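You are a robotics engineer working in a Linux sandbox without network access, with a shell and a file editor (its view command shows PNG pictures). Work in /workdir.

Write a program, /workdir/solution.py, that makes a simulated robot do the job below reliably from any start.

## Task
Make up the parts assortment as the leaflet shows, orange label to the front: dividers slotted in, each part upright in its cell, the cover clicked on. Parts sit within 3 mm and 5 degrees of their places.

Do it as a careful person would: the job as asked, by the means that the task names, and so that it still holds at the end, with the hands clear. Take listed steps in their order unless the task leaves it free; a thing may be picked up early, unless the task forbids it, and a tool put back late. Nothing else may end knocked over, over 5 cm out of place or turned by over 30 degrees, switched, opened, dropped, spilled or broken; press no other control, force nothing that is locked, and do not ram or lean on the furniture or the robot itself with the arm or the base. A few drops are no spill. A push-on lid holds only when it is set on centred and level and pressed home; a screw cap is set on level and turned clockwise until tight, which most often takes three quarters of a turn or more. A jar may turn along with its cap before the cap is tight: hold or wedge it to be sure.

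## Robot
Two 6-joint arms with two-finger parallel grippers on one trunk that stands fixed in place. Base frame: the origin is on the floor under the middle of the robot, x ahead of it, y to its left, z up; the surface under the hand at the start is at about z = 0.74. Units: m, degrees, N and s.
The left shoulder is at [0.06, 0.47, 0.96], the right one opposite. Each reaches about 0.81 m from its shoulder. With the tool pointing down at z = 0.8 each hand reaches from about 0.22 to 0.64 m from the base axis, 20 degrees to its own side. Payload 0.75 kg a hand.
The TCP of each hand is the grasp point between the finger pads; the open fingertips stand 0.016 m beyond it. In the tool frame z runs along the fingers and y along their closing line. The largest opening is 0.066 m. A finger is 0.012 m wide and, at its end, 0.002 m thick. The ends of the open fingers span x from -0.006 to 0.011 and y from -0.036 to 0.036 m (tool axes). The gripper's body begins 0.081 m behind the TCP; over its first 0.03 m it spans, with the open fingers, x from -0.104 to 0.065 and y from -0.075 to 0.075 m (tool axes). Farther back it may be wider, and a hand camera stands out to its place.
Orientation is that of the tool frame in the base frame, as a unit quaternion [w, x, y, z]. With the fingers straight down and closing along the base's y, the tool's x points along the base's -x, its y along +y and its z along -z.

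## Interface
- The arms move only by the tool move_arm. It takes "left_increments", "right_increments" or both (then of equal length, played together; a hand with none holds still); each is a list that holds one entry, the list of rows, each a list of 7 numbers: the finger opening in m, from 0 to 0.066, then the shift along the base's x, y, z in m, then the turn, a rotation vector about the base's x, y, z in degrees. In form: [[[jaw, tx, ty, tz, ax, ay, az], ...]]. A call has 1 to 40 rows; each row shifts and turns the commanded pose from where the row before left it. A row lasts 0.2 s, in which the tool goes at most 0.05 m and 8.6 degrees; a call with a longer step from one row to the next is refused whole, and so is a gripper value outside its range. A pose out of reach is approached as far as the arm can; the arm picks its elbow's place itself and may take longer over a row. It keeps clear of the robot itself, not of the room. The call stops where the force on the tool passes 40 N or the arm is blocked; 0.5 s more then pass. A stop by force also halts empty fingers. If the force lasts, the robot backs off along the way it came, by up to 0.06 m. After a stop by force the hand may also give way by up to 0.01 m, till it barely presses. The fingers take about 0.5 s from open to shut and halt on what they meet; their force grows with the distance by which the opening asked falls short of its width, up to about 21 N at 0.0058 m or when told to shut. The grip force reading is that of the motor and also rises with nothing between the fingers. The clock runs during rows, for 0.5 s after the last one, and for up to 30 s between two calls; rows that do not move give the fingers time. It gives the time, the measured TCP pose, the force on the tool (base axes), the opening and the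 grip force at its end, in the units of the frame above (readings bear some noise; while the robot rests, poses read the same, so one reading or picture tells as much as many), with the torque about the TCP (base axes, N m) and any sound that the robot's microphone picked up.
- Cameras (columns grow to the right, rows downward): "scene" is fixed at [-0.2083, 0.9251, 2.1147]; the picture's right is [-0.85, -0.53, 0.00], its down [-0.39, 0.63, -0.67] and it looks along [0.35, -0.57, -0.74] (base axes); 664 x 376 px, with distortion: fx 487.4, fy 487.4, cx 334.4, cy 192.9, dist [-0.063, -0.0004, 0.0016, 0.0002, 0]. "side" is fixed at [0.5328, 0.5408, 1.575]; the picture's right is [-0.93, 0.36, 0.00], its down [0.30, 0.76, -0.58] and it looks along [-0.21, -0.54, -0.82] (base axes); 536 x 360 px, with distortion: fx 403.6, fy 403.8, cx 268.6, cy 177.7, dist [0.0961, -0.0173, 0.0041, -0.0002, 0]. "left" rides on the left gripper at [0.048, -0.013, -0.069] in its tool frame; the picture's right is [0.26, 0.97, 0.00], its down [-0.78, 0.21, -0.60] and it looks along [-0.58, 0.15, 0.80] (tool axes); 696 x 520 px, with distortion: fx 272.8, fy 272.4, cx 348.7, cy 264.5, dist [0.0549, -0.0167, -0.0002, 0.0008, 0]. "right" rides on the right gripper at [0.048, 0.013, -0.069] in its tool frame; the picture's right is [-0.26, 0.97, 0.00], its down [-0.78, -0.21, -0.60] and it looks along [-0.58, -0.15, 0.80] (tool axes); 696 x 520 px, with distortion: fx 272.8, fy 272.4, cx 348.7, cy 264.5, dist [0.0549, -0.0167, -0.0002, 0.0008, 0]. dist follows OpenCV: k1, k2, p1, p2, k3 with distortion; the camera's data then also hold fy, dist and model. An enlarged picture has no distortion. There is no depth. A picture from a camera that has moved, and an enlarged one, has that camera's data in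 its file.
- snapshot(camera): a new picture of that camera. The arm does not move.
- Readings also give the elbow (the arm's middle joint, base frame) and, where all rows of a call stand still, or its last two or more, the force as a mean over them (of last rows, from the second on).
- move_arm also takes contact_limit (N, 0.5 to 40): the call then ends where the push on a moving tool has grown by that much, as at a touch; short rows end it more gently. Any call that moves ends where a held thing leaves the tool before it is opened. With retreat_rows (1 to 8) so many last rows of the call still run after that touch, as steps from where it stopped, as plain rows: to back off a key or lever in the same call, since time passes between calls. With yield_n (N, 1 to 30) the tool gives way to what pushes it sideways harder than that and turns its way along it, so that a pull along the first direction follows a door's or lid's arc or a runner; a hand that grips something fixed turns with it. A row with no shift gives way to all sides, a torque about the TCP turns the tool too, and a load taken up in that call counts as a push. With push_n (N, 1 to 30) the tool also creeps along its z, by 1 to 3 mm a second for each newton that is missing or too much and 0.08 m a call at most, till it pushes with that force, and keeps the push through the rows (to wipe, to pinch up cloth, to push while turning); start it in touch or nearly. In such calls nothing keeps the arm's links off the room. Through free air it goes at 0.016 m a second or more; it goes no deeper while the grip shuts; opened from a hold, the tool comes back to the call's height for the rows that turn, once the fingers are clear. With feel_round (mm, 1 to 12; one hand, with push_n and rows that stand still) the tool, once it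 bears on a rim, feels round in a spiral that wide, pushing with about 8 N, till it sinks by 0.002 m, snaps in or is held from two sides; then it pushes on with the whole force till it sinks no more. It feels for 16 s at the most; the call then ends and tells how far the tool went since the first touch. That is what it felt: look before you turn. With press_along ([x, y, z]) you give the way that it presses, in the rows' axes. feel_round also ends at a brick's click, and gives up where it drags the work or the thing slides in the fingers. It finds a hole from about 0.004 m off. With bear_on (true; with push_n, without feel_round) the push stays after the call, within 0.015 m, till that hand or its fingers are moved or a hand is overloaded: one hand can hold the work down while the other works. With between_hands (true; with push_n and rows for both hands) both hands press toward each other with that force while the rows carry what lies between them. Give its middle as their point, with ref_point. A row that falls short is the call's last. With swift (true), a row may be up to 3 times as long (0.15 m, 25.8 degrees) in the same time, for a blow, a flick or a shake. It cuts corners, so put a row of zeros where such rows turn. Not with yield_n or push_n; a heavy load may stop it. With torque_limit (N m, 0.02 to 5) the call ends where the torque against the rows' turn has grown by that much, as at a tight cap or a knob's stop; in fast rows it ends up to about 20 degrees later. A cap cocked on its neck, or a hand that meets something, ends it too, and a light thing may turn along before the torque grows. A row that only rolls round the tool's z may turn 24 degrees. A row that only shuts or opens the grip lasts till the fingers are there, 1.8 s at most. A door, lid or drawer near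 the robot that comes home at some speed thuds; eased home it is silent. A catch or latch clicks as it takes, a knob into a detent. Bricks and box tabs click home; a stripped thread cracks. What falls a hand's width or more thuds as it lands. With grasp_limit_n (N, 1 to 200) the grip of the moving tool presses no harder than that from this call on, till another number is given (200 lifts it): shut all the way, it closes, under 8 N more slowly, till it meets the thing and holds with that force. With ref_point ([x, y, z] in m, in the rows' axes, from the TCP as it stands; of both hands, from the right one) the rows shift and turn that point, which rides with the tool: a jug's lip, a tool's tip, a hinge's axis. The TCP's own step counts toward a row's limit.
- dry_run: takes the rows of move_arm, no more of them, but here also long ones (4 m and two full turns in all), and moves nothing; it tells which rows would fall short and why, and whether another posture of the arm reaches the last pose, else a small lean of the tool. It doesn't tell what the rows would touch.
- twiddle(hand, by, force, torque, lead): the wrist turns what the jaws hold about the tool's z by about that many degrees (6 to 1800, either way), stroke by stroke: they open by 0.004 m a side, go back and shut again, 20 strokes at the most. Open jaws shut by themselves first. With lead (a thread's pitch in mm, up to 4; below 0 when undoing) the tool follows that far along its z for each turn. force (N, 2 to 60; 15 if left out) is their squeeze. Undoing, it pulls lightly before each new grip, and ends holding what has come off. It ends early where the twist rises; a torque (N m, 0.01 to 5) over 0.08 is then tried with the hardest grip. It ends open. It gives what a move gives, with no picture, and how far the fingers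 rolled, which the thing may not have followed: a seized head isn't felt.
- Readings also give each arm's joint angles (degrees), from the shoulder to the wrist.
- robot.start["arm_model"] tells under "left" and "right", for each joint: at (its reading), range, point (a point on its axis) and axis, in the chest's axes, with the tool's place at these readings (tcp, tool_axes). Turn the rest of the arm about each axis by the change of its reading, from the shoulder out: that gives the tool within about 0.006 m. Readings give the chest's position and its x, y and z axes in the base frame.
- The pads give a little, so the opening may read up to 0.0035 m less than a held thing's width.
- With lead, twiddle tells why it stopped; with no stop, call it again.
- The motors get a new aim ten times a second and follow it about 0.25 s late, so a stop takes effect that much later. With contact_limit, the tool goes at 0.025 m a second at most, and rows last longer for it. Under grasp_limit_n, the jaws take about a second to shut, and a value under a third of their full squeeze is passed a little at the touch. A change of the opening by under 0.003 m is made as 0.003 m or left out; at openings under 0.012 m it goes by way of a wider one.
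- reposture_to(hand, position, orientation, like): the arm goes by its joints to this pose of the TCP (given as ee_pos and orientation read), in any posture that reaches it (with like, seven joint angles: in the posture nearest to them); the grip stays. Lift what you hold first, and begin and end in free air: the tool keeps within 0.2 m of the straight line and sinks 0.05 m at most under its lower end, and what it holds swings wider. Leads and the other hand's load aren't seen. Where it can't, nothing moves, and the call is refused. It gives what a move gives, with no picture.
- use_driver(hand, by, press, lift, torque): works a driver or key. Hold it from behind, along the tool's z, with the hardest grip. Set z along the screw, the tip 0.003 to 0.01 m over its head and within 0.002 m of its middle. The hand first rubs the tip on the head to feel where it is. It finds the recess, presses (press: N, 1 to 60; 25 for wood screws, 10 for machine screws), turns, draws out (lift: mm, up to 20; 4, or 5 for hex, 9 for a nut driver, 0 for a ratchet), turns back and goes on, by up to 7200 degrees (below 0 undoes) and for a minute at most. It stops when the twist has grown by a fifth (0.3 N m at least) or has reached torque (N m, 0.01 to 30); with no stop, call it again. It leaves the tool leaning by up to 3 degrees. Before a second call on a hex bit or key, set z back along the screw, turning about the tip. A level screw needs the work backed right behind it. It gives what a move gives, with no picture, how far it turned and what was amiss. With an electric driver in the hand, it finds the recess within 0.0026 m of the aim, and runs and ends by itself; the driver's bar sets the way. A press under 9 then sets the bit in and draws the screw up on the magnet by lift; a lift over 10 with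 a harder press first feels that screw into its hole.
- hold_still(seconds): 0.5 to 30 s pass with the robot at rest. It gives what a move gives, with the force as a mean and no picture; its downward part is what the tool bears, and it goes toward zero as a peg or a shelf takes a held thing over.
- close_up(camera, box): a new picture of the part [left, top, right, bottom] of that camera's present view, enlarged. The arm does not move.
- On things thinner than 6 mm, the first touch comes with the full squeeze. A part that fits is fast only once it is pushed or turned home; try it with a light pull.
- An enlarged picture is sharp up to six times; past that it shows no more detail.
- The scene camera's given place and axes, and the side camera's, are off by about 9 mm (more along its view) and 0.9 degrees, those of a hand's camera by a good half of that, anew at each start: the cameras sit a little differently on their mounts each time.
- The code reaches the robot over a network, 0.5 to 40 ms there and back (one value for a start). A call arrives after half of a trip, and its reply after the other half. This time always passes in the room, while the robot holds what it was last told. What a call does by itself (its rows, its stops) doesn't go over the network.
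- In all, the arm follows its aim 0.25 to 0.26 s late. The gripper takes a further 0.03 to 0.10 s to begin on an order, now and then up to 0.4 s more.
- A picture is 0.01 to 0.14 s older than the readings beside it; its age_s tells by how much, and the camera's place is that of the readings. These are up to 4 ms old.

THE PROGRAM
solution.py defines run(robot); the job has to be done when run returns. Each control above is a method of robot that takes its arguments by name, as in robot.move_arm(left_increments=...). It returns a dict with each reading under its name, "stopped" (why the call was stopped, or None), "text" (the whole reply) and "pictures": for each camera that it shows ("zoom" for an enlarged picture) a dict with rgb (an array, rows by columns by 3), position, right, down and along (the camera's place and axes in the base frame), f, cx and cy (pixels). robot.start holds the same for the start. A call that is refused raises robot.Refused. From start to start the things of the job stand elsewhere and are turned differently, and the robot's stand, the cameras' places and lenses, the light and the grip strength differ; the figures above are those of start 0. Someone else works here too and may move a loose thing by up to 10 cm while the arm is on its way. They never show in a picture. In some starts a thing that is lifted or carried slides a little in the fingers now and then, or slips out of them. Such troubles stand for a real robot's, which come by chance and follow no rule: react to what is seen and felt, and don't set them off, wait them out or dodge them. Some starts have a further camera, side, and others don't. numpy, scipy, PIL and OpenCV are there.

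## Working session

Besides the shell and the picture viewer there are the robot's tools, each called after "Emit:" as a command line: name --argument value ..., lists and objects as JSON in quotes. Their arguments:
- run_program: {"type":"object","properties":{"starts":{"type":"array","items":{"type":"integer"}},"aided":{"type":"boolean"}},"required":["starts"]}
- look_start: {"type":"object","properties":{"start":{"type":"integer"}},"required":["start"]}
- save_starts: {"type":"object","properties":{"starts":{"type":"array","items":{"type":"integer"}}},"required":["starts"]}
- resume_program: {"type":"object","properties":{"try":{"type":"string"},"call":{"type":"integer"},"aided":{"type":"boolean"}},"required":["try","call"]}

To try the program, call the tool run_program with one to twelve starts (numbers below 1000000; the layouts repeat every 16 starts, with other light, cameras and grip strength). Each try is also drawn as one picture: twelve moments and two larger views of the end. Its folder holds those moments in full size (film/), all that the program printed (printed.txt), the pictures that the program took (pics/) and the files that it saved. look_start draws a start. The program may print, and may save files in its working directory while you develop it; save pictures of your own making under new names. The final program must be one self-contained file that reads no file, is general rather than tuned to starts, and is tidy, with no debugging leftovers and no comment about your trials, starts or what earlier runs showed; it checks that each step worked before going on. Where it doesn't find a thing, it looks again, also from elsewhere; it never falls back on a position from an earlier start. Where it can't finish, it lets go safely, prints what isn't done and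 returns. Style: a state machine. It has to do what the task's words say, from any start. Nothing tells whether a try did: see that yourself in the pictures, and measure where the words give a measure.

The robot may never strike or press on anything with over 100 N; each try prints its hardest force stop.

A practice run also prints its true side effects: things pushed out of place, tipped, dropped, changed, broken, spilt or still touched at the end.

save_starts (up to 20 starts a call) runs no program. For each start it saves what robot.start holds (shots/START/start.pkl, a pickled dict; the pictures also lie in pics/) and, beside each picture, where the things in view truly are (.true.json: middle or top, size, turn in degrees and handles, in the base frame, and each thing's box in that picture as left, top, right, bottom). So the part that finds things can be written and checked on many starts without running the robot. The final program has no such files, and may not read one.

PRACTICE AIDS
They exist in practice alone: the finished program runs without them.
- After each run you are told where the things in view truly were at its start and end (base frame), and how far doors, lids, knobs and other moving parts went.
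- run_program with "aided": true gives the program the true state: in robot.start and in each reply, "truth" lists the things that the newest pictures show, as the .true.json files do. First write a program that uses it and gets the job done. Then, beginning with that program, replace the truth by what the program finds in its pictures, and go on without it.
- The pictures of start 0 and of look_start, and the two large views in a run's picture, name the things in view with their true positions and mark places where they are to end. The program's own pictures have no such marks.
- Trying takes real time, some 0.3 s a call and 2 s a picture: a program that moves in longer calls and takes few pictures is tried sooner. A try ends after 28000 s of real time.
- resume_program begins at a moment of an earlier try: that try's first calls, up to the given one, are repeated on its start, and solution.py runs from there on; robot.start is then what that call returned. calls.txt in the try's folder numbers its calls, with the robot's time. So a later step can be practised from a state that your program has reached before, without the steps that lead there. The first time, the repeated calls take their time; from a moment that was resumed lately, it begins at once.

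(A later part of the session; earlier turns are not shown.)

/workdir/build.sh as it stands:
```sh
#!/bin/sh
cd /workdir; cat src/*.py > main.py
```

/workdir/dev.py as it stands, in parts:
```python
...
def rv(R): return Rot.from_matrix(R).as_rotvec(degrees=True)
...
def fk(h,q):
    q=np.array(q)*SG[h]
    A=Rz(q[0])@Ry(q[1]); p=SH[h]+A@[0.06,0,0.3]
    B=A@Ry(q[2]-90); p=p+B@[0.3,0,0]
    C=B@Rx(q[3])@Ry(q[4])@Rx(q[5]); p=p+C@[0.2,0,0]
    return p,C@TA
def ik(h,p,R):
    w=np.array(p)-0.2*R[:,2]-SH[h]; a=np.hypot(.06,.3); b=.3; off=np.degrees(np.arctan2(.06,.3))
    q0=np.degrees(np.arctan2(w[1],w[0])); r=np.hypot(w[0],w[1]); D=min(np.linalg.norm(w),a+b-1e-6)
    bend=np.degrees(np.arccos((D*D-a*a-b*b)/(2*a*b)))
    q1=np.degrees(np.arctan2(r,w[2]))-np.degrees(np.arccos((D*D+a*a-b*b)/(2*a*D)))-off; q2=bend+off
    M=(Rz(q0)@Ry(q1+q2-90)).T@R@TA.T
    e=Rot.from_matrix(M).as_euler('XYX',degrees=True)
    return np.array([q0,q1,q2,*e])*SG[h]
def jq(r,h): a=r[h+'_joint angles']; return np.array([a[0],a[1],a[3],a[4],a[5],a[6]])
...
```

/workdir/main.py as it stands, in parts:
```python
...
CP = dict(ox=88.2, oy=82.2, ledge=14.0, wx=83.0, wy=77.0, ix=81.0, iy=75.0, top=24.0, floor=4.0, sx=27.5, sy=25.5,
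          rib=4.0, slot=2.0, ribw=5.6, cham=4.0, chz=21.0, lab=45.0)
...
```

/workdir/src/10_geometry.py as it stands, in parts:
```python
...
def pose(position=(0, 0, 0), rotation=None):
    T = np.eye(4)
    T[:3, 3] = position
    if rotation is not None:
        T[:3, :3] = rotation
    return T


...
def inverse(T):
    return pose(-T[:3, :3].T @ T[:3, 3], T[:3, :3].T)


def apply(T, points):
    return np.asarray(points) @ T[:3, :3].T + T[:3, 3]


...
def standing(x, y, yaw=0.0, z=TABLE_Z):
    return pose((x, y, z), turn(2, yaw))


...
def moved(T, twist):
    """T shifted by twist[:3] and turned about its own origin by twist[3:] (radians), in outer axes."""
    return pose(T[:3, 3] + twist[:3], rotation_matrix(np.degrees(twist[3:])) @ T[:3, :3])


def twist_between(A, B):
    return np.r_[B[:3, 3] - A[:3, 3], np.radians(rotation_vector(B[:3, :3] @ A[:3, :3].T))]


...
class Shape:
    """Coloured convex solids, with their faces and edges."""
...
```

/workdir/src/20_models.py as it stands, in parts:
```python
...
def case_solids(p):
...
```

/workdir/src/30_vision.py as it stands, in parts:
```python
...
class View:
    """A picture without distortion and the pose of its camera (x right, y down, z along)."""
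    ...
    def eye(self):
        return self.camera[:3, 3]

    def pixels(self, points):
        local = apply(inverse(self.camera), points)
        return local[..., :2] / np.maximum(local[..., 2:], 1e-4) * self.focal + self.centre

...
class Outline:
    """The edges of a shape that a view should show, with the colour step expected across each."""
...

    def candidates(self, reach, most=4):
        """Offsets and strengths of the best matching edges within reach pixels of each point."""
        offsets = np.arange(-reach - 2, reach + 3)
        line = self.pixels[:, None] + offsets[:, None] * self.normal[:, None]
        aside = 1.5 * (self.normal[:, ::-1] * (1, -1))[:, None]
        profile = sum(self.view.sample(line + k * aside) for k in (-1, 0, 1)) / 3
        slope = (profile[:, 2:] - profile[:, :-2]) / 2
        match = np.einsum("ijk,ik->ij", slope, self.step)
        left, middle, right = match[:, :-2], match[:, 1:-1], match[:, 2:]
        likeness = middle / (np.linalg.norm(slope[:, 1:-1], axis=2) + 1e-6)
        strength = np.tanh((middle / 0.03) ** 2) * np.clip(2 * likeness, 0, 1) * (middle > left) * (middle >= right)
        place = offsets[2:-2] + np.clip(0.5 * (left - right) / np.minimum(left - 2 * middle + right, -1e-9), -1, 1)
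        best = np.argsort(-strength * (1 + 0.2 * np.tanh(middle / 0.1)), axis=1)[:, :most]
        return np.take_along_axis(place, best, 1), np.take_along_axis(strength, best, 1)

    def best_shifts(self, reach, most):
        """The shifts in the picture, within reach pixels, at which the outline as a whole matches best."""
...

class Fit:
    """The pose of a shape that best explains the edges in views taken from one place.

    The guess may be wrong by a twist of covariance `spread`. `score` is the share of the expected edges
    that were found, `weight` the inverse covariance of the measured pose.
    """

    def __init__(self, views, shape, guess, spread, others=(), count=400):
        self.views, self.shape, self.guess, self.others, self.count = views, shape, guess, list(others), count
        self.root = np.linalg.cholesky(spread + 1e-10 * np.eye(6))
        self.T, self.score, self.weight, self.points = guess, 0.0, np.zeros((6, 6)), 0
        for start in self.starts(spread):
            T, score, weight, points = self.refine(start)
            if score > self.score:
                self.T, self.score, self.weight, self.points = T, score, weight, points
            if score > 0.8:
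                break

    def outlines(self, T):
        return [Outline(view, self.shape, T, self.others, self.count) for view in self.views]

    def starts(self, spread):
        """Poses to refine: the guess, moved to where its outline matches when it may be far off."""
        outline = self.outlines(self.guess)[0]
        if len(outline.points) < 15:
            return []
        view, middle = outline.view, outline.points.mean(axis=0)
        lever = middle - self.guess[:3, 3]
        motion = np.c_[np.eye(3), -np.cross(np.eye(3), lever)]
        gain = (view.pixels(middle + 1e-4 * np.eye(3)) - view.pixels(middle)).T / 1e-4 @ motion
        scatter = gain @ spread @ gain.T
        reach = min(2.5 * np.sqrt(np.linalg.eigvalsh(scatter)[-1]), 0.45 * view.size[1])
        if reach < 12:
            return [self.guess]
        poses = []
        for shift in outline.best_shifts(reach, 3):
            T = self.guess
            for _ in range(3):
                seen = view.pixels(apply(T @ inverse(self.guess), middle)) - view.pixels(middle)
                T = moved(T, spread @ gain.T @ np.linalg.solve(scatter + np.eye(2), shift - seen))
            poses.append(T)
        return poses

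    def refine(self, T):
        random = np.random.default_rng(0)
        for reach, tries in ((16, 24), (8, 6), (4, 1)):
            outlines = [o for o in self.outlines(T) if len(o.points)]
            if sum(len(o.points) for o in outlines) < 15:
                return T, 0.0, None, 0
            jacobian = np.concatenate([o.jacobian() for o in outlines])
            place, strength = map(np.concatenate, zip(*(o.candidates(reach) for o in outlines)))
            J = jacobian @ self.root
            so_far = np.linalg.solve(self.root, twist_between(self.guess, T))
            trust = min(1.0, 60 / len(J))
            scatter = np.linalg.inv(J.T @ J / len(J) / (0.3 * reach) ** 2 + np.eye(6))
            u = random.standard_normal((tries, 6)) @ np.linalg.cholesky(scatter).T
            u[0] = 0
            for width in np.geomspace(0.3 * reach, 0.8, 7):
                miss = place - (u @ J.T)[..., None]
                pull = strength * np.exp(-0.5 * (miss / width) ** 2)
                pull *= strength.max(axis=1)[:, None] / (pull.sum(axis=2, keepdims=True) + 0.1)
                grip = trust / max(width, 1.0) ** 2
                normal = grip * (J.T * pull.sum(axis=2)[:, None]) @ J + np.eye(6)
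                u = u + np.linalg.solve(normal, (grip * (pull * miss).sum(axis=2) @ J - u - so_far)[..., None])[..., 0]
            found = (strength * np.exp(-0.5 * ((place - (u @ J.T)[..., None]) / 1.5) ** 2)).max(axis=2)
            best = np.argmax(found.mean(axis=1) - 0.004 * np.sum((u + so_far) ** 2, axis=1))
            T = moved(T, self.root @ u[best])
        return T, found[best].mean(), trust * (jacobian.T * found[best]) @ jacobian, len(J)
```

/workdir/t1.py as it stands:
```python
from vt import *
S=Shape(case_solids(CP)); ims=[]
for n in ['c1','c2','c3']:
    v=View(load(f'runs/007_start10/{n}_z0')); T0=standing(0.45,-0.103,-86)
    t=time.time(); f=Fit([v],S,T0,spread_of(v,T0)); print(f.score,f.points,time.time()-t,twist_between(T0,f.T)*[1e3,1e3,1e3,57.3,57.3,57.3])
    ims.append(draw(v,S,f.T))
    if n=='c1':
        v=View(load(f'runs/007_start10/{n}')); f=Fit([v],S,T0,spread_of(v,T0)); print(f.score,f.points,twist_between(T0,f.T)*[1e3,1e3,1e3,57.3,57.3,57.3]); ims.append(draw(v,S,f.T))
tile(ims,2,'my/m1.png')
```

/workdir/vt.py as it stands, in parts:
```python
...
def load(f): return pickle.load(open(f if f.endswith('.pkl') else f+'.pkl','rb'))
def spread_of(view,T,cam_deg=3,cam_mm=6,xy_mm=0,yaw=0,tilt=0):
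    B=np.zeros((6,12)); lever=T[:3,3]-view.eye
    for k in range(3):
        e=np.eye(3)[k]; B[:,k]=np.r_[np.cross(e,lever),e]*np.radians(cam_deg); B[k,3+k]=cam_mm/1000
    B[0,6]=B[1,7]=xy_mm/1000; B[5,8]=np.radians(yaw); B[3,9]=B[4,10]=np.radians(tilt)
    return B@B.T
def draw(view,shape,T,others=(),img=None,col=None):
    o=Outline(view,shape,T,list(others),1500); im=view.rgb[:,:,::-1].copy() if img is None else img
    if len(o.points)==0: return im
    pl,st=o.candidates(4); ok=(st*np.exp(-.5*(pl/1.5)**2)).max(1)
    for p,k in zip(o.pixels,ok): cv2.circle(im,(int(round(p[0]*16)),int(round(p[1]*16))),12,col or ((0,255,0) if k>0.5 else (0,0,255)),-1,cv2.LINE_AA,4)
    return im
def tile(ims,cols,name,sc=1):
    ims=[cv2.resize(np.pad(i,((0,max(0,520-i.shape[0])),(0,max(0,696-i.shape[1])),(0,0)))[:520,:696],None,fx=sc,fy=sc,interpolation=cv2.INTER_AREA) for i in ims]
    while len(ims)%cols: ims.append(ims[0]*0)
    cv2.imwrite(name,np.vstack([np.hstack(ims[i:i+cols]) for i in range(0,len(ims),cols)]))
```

View /workdir/my/m1.png

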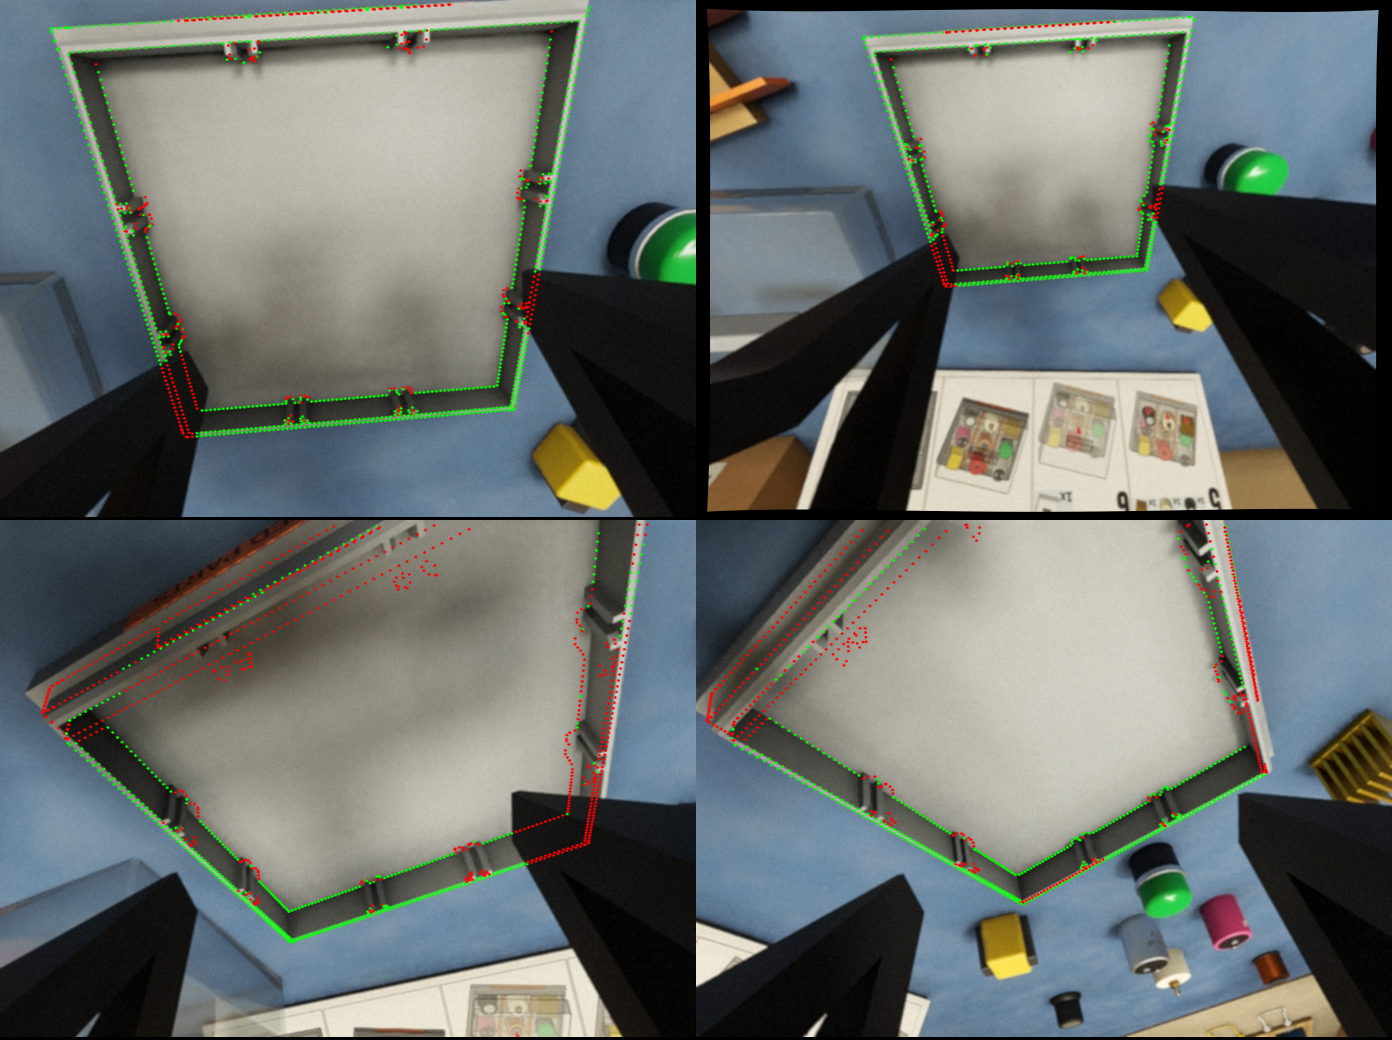

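```bash
cd /workdir; python3 - <<'E'
s=open('src/30_vision.py').read()
i=s.index('class Fit:')
s=s[:i]+'''class Fit:
    """The pose of a shape that best explains the edges in views taken from one place.

    The guess may be wrong by a twist of covariance `spread`. `score` is the share of the expected edges
    that were found, `weight` the inverse covariance of the measured pose.
    """

    def __init__(self, views, shape, guess, spread, others=(), enough=0.75):
        self.views, self.shape, self.guess, self.others = views, shape, guess, list(others)
        self.root = np.linalg.cholesky(spread + 1e-10 * np.eye(6))
        self.random = np.random.default_rng(0)
        self.T, self.score, self.weight, self.points = guess, 0.0, np.zeros((6, 6)), 0
        for start, reach in self.starts(spread):
            T, score, weight, points = self.refine(start, reach)
            if score > self.score:
                self.T, self.score, self.weight, self.points = T, score, weight, points
            if score > enough:
                break

    def starts(self, spread):
        """Poses to refine, with how many pixels their edges may be off: the guess, shifted to its best matches."""
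        outline = Outline(self.views[0], self.shape, self.guess, self.others, 200)
        if len(outline.points) < 15:
            return []
        view, middle, J = outline.view, outline.points.mean(axis=0), outline.jacobian()
        motion = np.c_[np.eye(3), -np.cross(np.eye(3), middle - self.guess[:3, 3])]
        gain = (view.pixels(middle + 1e-4 * np.eye(3)) - view.pixels(middle)).T / 1e-4 @ motion
        scatter = gain @ spread @ gain.T
        far = min(2.5 * np.sqrt(np.linalg.eigvalsh(scatter)[-1]), 0.45 * view.size[1])
        follow = spread @ gain.T @ np.linalg.inv(scatter + np.eye(2))
        rest = spread if far < 12 else spread - follow @ gain @ spread
        reach = int(np.clip(3.5 * np.sqrt(np.sum(J @ rest * J) / len(J)), 10, 48))
        if far < 12:
            return [(self.guess, reach)]
        starts = []
        for shift in outline.best_shifts(far, 3):
            T = self.guess
            for _ in range(3):
                seen = view.pixels(apply(T @ inverse(self.guess), middle)) - view.pixels(middle)
                T = moved(T, follow @ (shift - seen))
            starts.append((T, reach))
        return starts

    def refine(self, T, reach):
        for stage in [r for r in (reach, reach * 2 // 3, reach // 3) if r > 7] + [7, 4]:
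            outlines = [Outline(view, self.shape, T, self.others, 200 if stage > 7 else 500) for view in self.views]
            outlines = [outline for outline in outlines if len(outline.points)]
            if sum(len(outline.points) for outline in outlines) < 15:
                return T, 0.0, None, 0
            jacobian = np.concatenate([outline.jacobian() for outline in outlines])
            place, strength = map(np.concatenate, zip(*(outline.candidates(stage) for outline in outlines)))
            twist, found = self.align(T, jacobian, place, strength, stage)
            T = moved(T, twist)
        return T, found.mean(), min(1.0, 60 / len(found)) * (jacobian.T * found) @ jacobian, len(found)

    def align(self, T, jacobian, place, strength, reach):
        """The twist that puts most points on a candidate edge, annealed from many random beginnings."""
        J, tries = jacobian @ self.root, 1 if reach <= 4 else 2 * reach
        so_far = np.linalg.solve(self.root, twist_between(self.guess, T))
        scatter = np.linalg.inv(J.T @ J / len(J) / (0.25 * reach) ** 2 + np.eye(6))
        u = self.random.standard_normal((tries, 6)) @ np.linalg.cholesky(scatter).T
        u[0] = 0
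        finest = max(0.8, reach / 20)
        products = (J[:, :, None] * J[:, None]).reshape(-1, 36)
        for width in np.geomspace(0.3 * reach, finest, 8):
            miss = (place - (u @ J.T)[..., None]).astype(np.float32)
            pull = strength * np.exp(-0.5 * (miss / np.float32(width)) ** 2)
            pull *= strength.max(axis=1)[:, None] / (pull.sum(axis=2, keepdims=True) + 0.1)
            trust = min(1.0, 60 / len(J)) / max(width / 2, 1.0) ** 2
            normal = trust * (pull.sum(axis=2) @ products).reshape(-1, 6, 6) + np.eye(6)
            u = u + np.linalg.solve(normal, (trust * (pull * miss).sum(axis=2) @ J - u - so_far)[..., None])[..., 0]
        found = (strength * np.exp(-0.5 * ((place - (u @ J.T)[..., None]) / (2 * finest)) ** 2)).max(axis=2)
        best = np.argmax(found.mean(axis=1) - 0.004 * np.sum((u + so_far) ** 2, axis=1))
        return self.root @ u[best], found[best]
'''
s=s.replace("def candidates(self, reach, most=4):","def candidates(self, reach):").replace("axis=1)[:, :most]\n        return np.take","axis=1)[:, :2 + reach // 12]\n        return np.take")
open('src/30_vision.py','w').write(s)
E
./build.sh; python3 t1.py
cat >> vt.py <<'E'
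def calibrate(builder,P,free,groups,iters=8,reach0=8,prior=3.0,verbose=True):
    """groups: list of dict(views,T,spread,others). Jointly refines poses and the parameters in free."""
    P=dict(P); P0=dict(P)
    for it in range(iters):
        S=Shape(builder(P)); dV=[]
        for k in free:
            Q=dict(P); Q[k]+=0.01; dV.append((np.concatenate([c for c,_ in builder(Q)])/1000-S.points)/0.01)
        dV=np.array(dV); n=len(free); H=np.zeros((n+6*len(groups),)*2); b=np.zeros(len(H)); sc=[]
        H[:n,:n]+=np.eye(n)/prior**2; b[:n]+=np.array([P0[k]-P[k] for k in free])/prior**2
        reach=max(4,int(reach0*(1-it/iters*1.3)))
        for gi,g in enumerate(groups):
            sl=np.r_[np.arange(n),n+6*gi+np.arange(6)]; tot=[]
            W=np.linalg.inv(g['spread']+1e-10*np.eye(6)); H[np.ix_(sl[n:],sl[n:])]+=W; g.setdefault('T0',g['T']); b[sl[n:]]+=W@twist_between(g['T'],g['T0'])
            for v in g['views']:
                o=Outline(v,S,g['T'],g.get('others',[]),600)
                if len(o.points)<5: continue
                e,sh=S.sampled; e,sh=e[o.index],sh[o.index]
                Jp=o.jacobian(); dP=(dV[:,e[:,0]]*(1-sh)[:,None]+dV[:,e[:,1]]*sh[:,None])@g['T'][:3,:3].T
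                J=np.c_[np.einsum('kij,ij->ik',dP,Jp[:,:3]),Jp]
                r=int(reach*max(1,v.focal[0]/600)); pl,st=o.candidates(r); w=st*np.exp(-.5*(pl/(0.35*r))**2); k=w.argmax(1); i=np.arange(len(k)); w=w[i,k]; d=pl[i,k]
                H[np.ix_(sl,sl)]+=0.2*(J.T*w)@J; b[sl]+=0.2*J.T@(w*d); tot.append(w)
            sc.append(np.concatenate(tot).mean())
        x=np.linalg.solve(H,b)
        for k,dx in zip(free,x): P[k]+=dx
        for gi,g in enumerate(groups): g['T']=moved(g['T'],x[n+6*gi:n+6*gi+6])
    sd=np.sqrt(np.diag(np.linalg.inv(H)))
    if verbose: print(' '.join(f'{k}={P[k]:.2f}({s:.2f})' for k,s in zip(free,sd))); print('scores',np.round(sc,2))
    return P
def views_of(prefix):
    fs=sorted(glob.glob(prefix+'_z*.pkl')); vs=[View(load(f)) for f in fs]
    for v in vs: v.camera=vs[0].camera
    return vs
E
cat > t2.py <<'E'
from vt import *
S=Shape(case_solids(CP)); G=[]
for n in ['c1','c2','c3']:
    vs=views_of(f'runs/007_start10/{n}'); T0=standing(0.45,-0.103,-86); sp=spread_of(vs[0],T0,4)
    f=Fit(vs[:1],S,T0,sp); G.append(dict(views=vs,T=f.T,spread=sp))
free=[k for k in CP if k not in('ox',)]
P=calibrate(case_solids,CP,free,G,iters=14,reach0=10); P=calibrate(case_solids,P,free,G,iters=8,reach0=4)
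S=Shape(case_solids(P))
tile([draw(G[g]['views'][k],S,G[g]['T']) for g,k in[(0,1),(1,0),(1,1),(2,1)]],2,'my/m1.png')
E
python3 t2.py
```

```text
0.7160931216808077 534 0.23665499687194824 [ 4.581 -3.898  3.843 -3.132 -2.882  3.908]
0.688170919224729 541 [ 4.462 -3.914  3.901 -3.058 -2.825  3.986]
0.6779309574213863 582 0.2320871353149414 [-2.015 11.255  8.922 -2.43  -3.291  5.393]
0.6652220351470359 564 0.22550249099731445 [ -5.781 -12.57   -5.053  -3.416  -2.766   5.072]
oy=82.89(0.05) ledge=11.42(0.10) wx=83.77(0.06) wy=77.94(0.05) ix=81.79(0.05) iy=75.70(0.05) top=20.32(0.10) floor=0.47(0.10) sx=27.84(0.03) sy=25.95(0.04) rib=3.25(0.03) slot=1.65(0.05) ribw=5.22(0.03) cham=3.34(0.04) chz=16.65(0.29) lab=45.40(0.20)
scores [0.72 0.77 0.76]
oy=83.16(0.05) ledge=12.11(0.09) wx=84.05(0.06) wy=77.91(0.05) ix=82.14(0.05) iy=75.82(0.05) top=20.02(0.03) floor=0.01(0.03) sx=27.94(0.03) sy=26.05(0.04) rib=3.09(0.03) slot=1.64(0.05) ribw=5.24(0.03) cham=3.34(0.04) chz=15.99(0.30) lab=45.00(0.18)
scores [0.73 0.74 0.78]
```

View /workdir/my/m1.png

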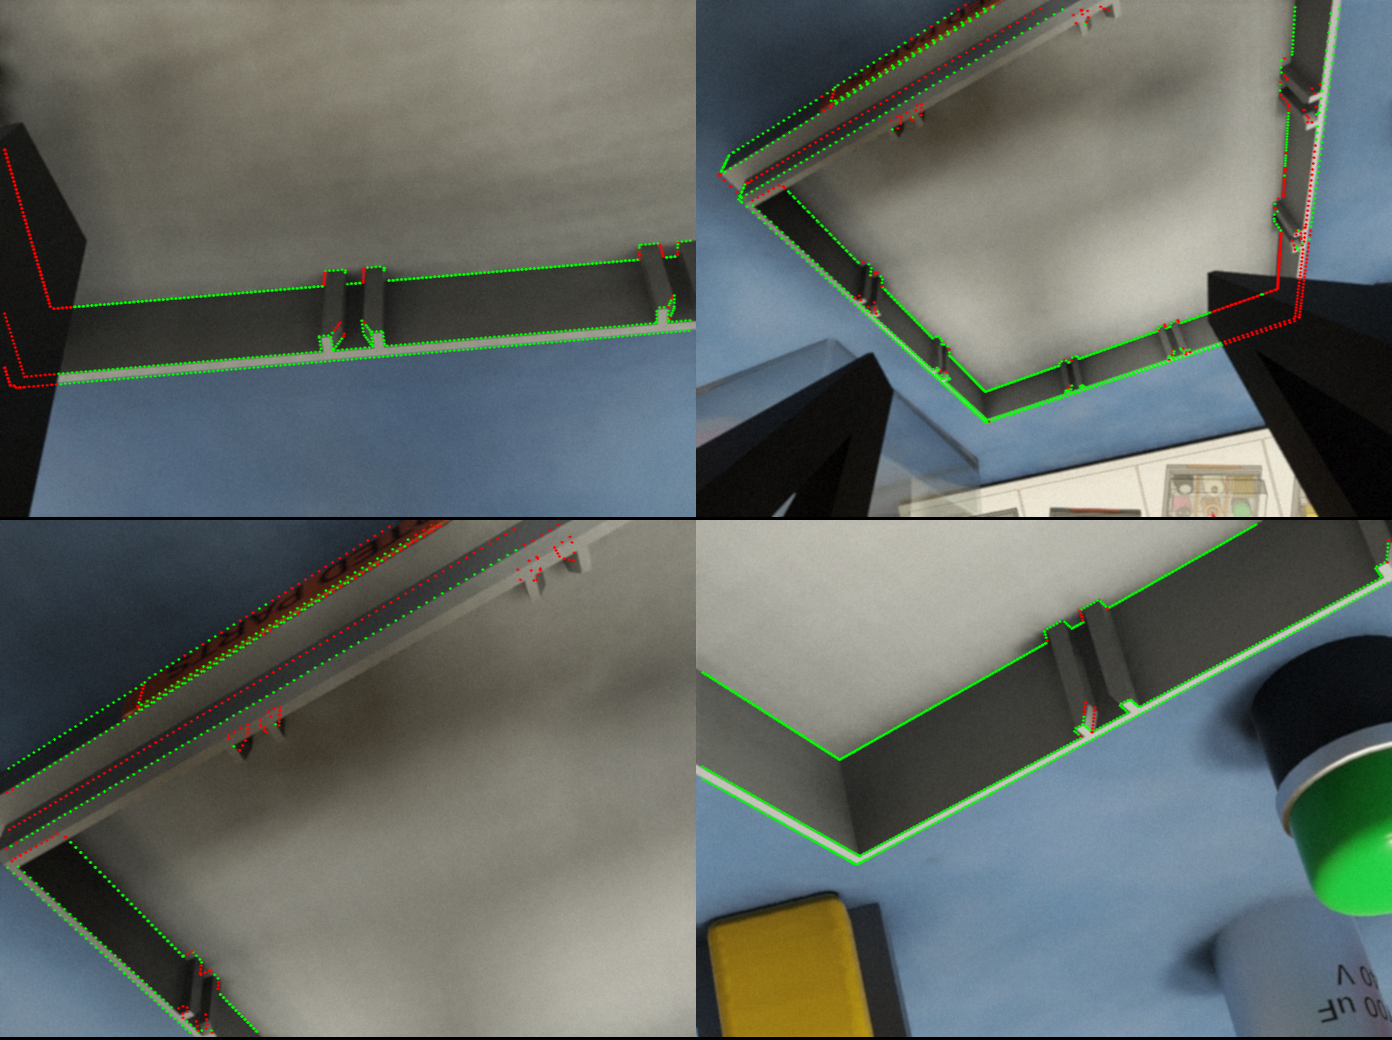

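```bash
cd /workdir; cat > t3.py <<'E'
from dev import *
rec=pickle.load(open('runs/006_start0/rec.pkl','rb')); h='right'
def jac(q):
    p,R=fk(h,q); J=np.zeros((6,6))
    for j in range(6):
        q2=q.copy(); q2[j]+=0.01; p2,R2=fk(h,q2); J[:,j]=np.r_[p2-p,np.radians(rv(R2@R.T))]/np.radians(0.01)
    return J
E=[];T=[];E2=[]
for qc,r in rec:
    qm=ik(h,*pose(r,h)); tau=jac(qm).T@np.r_[r['right_contact_force'],r['right_moment']]; E.append(qc-qm);T.append(tau);E2.append(qc-jq(r,h))
E=np.array(E);T=np.array(T);E2=np.array(E2)
for j in range(6):
    A=np.c_[np.radians(E[:,j]),np.ones(len(E))]; c=np.linalg.lstsq(A,T[:,j],rcond=None)[0]
    print(j,'kp',c[0].round(1),'bias deg',np.degrees(-c[1]/c[0]).round(2),'res Nm',(T[:,j]-A@c).std().round(3),'range',T[:,j].min().round(2),T[:,j].max().round(2),'qr-qm',(E-E2)[:,j].mean().round(2),(E-E2)[:,j].std().round(2))
print(np.c_[E[2:32,1],T[2:32,1],E[2:32,2],T[2:32,2],E[2:32,4],T[2:32,4]].round(2))
E
python3 t3.py
```

```text
0 kp -27.8 bias deg -0.11 res Nm 0.272 range -0.67 0.59 qr-qm -0.01 0.03
1 kp -54.1 bias deg 0.4 res Nm 0.638 range -1.51 1.91 qr-qm 0.12 0.05
2 kp -205.0 bias deg -0.63 res Nm 0.9 range -2.31 3.1 qr-qm -0.11 0.06
3 kp -5.5 bias deg -0.06 res Nm 0.122 range -0.33 0.24 qr-qm 0.04 0.05
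4 kp -82.7 bias deg 0.69 res Nm 0.719 range -1.18 2.08 qr-qm 0.03 0.07
5 kp -9.2 bias deg -0.46 res Nm 0.047 range -0.14 0.12 qr-qm -0.08 0.06
[[ 0.51  0.81 -1.32  2.43  0.73  1.41]
 [ 0.53  0.45 -1.32  1.47  0.77  0.89]
 [ 0.5   0.62 -1.27  2.08  0.75  1.28]
 [ 0.48  0.11 -1.22  1.33  0.72  0.99]
 [ 0.51  0.37 -1.27  0.98  0.84  0.61]
 [ 0.5   0.68 -1.23  1.71  0.62  0.95]
 [ 0.46  0.82 -1.11  1.87  0.46  0.99]
 [ 0.45  0.98 -1.07  1.8   0.44  0.87]
 [ 0.44  1.06 -1.09  1.65  0.46  0.74]
 [ 0.4   0.93 -0.98  2.14  0.24  1.16]
 [ 0.45  0.5  -1.04  1.79  0.32  1.13]
 [ 0.43  0.67 -1.03  1.9   0.26  1.09]
 [ 0.46  0.87 -1.01  2.64  0.21  1.53]
 [ 0.44  0.52 -0.96  2.21  0.18  1.39]
 [ 0.77 -0.   -0.82  1.52  0.38  1.11]
 [ 0.71  0.5  -0.85  1.9   0.25  1.17]
 [ 1.   -0.8  -0.84 -0.17  0.63  0.27]
 [ 0.47  0.18 -0.81  0.91  0.48  0.56]
 [ 0.01  0.45 -0.95  0.49  0.57  0.09]
 [-0.5   1.26 -0.93  0.68  0.41 -0.09]
 [-0.8   1.34 -0.89 -0.16  0.24 -0.71]
 [-0.79  1.23 -0.9  -0.1   0.39 -0.56]
 [-1.01  1.91 -0.76  0.65  0.05 -0.32]
 [-0.84  1.01 -0.8  -0.31  0.38 -0.65]
 [-1.    1.4  -0.7   0.37  0.26 -0.33]
 [-0.38  1.43 -0.82  1.7   0.25  0.59]
 [ 0.09 -0.02 -0.73  0.11  0.6   0.06]
 [ 0.62 -0.07 -0.77  0.78  0.54  0.62]
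 [ 0.74 -0.29 -0.76  0.86  0.58  0.74]
 [ 0.73 -1.28 -0.46 -1.22  0.56 -0.27]]
```

```bash
cd /workdir; ls; cat dev.py
```

```text
__pycache__
build.sh
dev.py
log.txt
main.py
mont.py
my
pics
runs
shots
solution.py
src
start0
t1.py
t2.py
t3.py
tab.py
vt.py
import numpy as np, cv2, pickle, time
from scipy.spatial.transform import Rotation as Rot
np.set_printoptions(precision=4,suppress=True,linewidth=160)
def q2R(q): return Rot.from_quat([q[1],q[2],q[3],q[0]]).as_matrix()
def pose(r,h): return np.array(r[h+'_ee_pos']), q2R(r[h+'_orientation'])
DOWN=np.diag([-1.,1,-1])
def Rz(a): return Rot.from_euler('z',a,degrees=True).as_matrix()
def Ry(a): return Rot.from_euler('y',a,degrees=True).as_matrix()
def Rx(a): return Rot.from_euler('x',a,degrees=True).as_matrix()
def rv(R): return Rot.from_matrix(R).as_rotvec(degrees=True)
class Dev:
    def __init__(s,robot):
        s.robot=robot; s.r=robot.start; s.jaw={'left':0.066,'right':0.066}; s.n=0
    def rel(s,h,d,w=(0,0,0),n=None,jaw=None,hold=0,**kw):
        if jaw is not None: s.jaw[h]=jaw
        d=np.array(d,float); w=np.array(w,float)
        if n is None: n=int(max(1,np.ceil(np.linalg.norm(d)/0.03),np.ceil(np.linalg.norm(w)/7)))
        rows=[[s.jaw[h],*(d/n).tolist(),*(w/n).tolist()]]*n+[[s.jaw[h],0,0,0,0,0,0]]*hold
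        s.r=s.robot.move_arm(**{h+'_increments':[rows]},**kw)
        if s.r['stopped']: print('STOP',s.r['stopped'])
        return s.r
    def goto(s,h,p,R,**kw):
        p0,R0=pose(s.r,h)
        return s.rel(h,np.array(p)-p0,rv(R@R0.T),**kw)
    def keep(s,name,pic,extra=None):
        d=dict(pic); d['read']={k:v for k,v in s.r.items() if k not in('pictures','text','arm_model')}; d['extra']=extra
        pickle.dump(d,open(name+'.pkl','wb')); cv2.imwrite(name+'.png',pic['rgb'][:,:,::-1]); return d
    def snap(s,h,name):
        r=s.robot.snapshot(camera=h); return s.keep(name,r['pictures'][h],r.get('truth'))
    def zoom(s,h,box,name):
        r=s.robot.close_up(camera=h,box=[int(b) for b in box]); return s.keep(name,r['pictures']['zoom'],r.get('truth'))
    def show(s,h,tag=''):
        p,R=pose(s.r,h); print(tag,'t',s.r['time_s'],p,rv(R@DOWN.T).round(2),s.r[h+'_contact_force'],s.r[h+'_joint angles'],s.r[h+'_grip_width'],s.r[h+'_finger_force'])
_log=open('log.txt','a')
def L(*a): print(*a,file=_log,flush=True)
def show(s,h,tag=''):
    p,R=pose(s.r,h); L(tag,'t',s.r['time_s'],(p*1000).round(1),rv(R@DOWN.T).round(1),s.r[h+'_contact_force'],s.r[h+'_joint angles'],s.r[h+'_grip_width'],s.r[h+'_finger_force'])
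Dev.show=show
SH={'left':np.array([0.06,0.47,0.96]),'right':np.array([0.06,-0.47,0.96])}
SG={'left':np.array([-1,1,1,-1,1,-1.]),'right':np.array([1,1,1,1,1,1.])}
TA=np.array([[0,0,1],[0,1,0],[-1,0,0.]])
def fk(h,q):
    q=np.array(q)*SG[h]
    A=Rz(q[0])@Ry(q[1]); p=SH[h]+A@[0.06,0,0.3]
    B=A@Ry(q[2]-90); p=p+B@[0.3,0,0]
    C=B@Rx(q[3])@Ry(q[4])@Rx(q[5]); p=p+C@[0.2,0,0]
    return p,C@TA
def ik(h,p,R):
    w=np.array(p)-0.2*R[:,2]-SH[h]; a=np.hypot(.06,.3); b=.3; off=np.degrees(np.arctan2(.06,.3))
    q0=np.degrees(np.arctan2(w[1],w[0])); r=np.hypot(w[0],w[1]); D=min(np.linalg.norm(w),a+b-1e-6)
    bend=np.degrees(np.arccos((D*D-a*a-b*b)/(2*a*b)))
    q1=np.degrees(np.arctan2(r,w[2]))-np.degrees(np.arccos((D*D+a*a-b*b)/(2*a*D)))-off; q2=bend+off
    M=(Rz(q0)@Ry(q1+q2-90)).T@R@TA.T
    e=Rot.from_matrix(M).as_euler('XYX',degrees=True)
    return np.array([q0,q1,q2,*e])*SG[h]
def jq(r,h): a=r[h+'_joint angles']; return np.array([a[0],a[1],a[3],a[4],a[5],a[6]])
class Arm:
    def __init__(s,d,h):
        s.d=d; s.h=h; s.p,s.R=pose(d.r,h); s.rec=[]
    def path(s,poses,jaw=None,**kw):
        if jaw is not None: s.d.jaw[s.h]=jaw
        rows=[]
        for p,R in poses:
            rows.append([s.d.jaw[s.h],*(p-s.p).tolist(),*rv(R@s.R.T).tolist()]); s.p,s.R=np.array(p),R
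        s.d.r=s.d.robot.move_arm(**{s.h+'_increments':[rows]},**kw)
        if s.d.r['stopped']: L('STOP',s.d.r['stopped'])
        s.rec.append((ik(s.h,s.p,s.R),{k:v for k,v in s.d.r.items() if k not in('pictures','text','truth')}))
    def to(s,p,R,n=None,hold=0,**kw):
        p=np.array(p,float); w=rv(R@s.R.T)
        if n is None: n=int(max(1,np.ceil(np.linalg.norm(p-s.p)/0.03),np.ceil(np.linalg.norm(w)/7)))
        s.path([(s.p+(p-s.p)*k/n,Rot.from_rotvec(w*k/n,degrees=True).as_matrix()@s.R) for k in range(1,n+1)]+[(p,R)]*hold,**kw)
    def toq(s,q,**kw): s.to(*fk(s.h,q),**kw)
    def qm(s): return ik(s.h,*pose(s.d.r,s.h))
    def qc(s): return ik(s.h,s.p,s.R)
    def show(s,tag=''):
        r=s.d.r; L(tag,r['time_s'],'qc-qm',(s.qc()-s.qm()).round(2),'qc-qr',(s.qc()-jq(r,s.h)).round(1),'dp',((pose(r,s.h)[0]-s.p)*1000).round(1),r[s.h+'_contact_force'])
CAM={'left':np.array([0.048,-0.013,-0.069]),'right':np.array([0.048,0.013,-0.069])}
def camR(h):
    sg=1 if h=='left' else -1
    r=np.array([0.2588*sg,0.9659,0]); a=np.array([-0.579,0.155*sg,0.80]); a/=np.linalg.norm(a); a-=r*(r@a); a/=np.linalg.norm(a)
    return np.array([r,np.cross(a,r),a]).T
def proj(pic,P):
    Rc=np.array([pic['right'],pic['down'],pic['along']]); X=(np.atleast_2d(P)-pic['position'])@Rc.T
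    x=X[:,:2]/X[:,2:]
    if 'dist' in pic:
        k1,k2,p1,p2,k3=pic['dist']; r2=(x**2).sum(1); a,b=x.T
        x=x*(1+k1*r2+k2*r2*r2)[:,None]+np.c_[2*p1*a*b+p2*(r2+2*a*a),p1*(r2+2*b*b)+2*p2*a*b]
    return x*[pic['f'],pic.get('fy',pic['f'])]+[pic['cx'],pic['cy']]
def toolR(yaw,pitch): return Rz(yaw)@Ry(-pitch)@DOWN
def box_at(u,v,z):
    w,hh=696/z,520/z; l=np.clip(u-w/2,0,696-w); t=np.clip(v-hh/2,0,520-hh); return [l,t,l+w,t+hh]
def aim(h,target,dist,yaw,pitch,up=0):
    """tool pose whose camera sees target at dist, up degrees above the picture middle"""
    R=toolR(yaw,pitch); C=R@camR(h); ray=C@[0,-np.sin(np.radians(up)),np.cos(np.radians(up))]
    return np.array(target)-dist*ray-R@CAM[h],R
def truth(r,name): return [t for t in r['truth'] if t['name']==name] if isinstance(r['truth'],list) else [t for t in r['truth']['things'] if t['name']==name]
```

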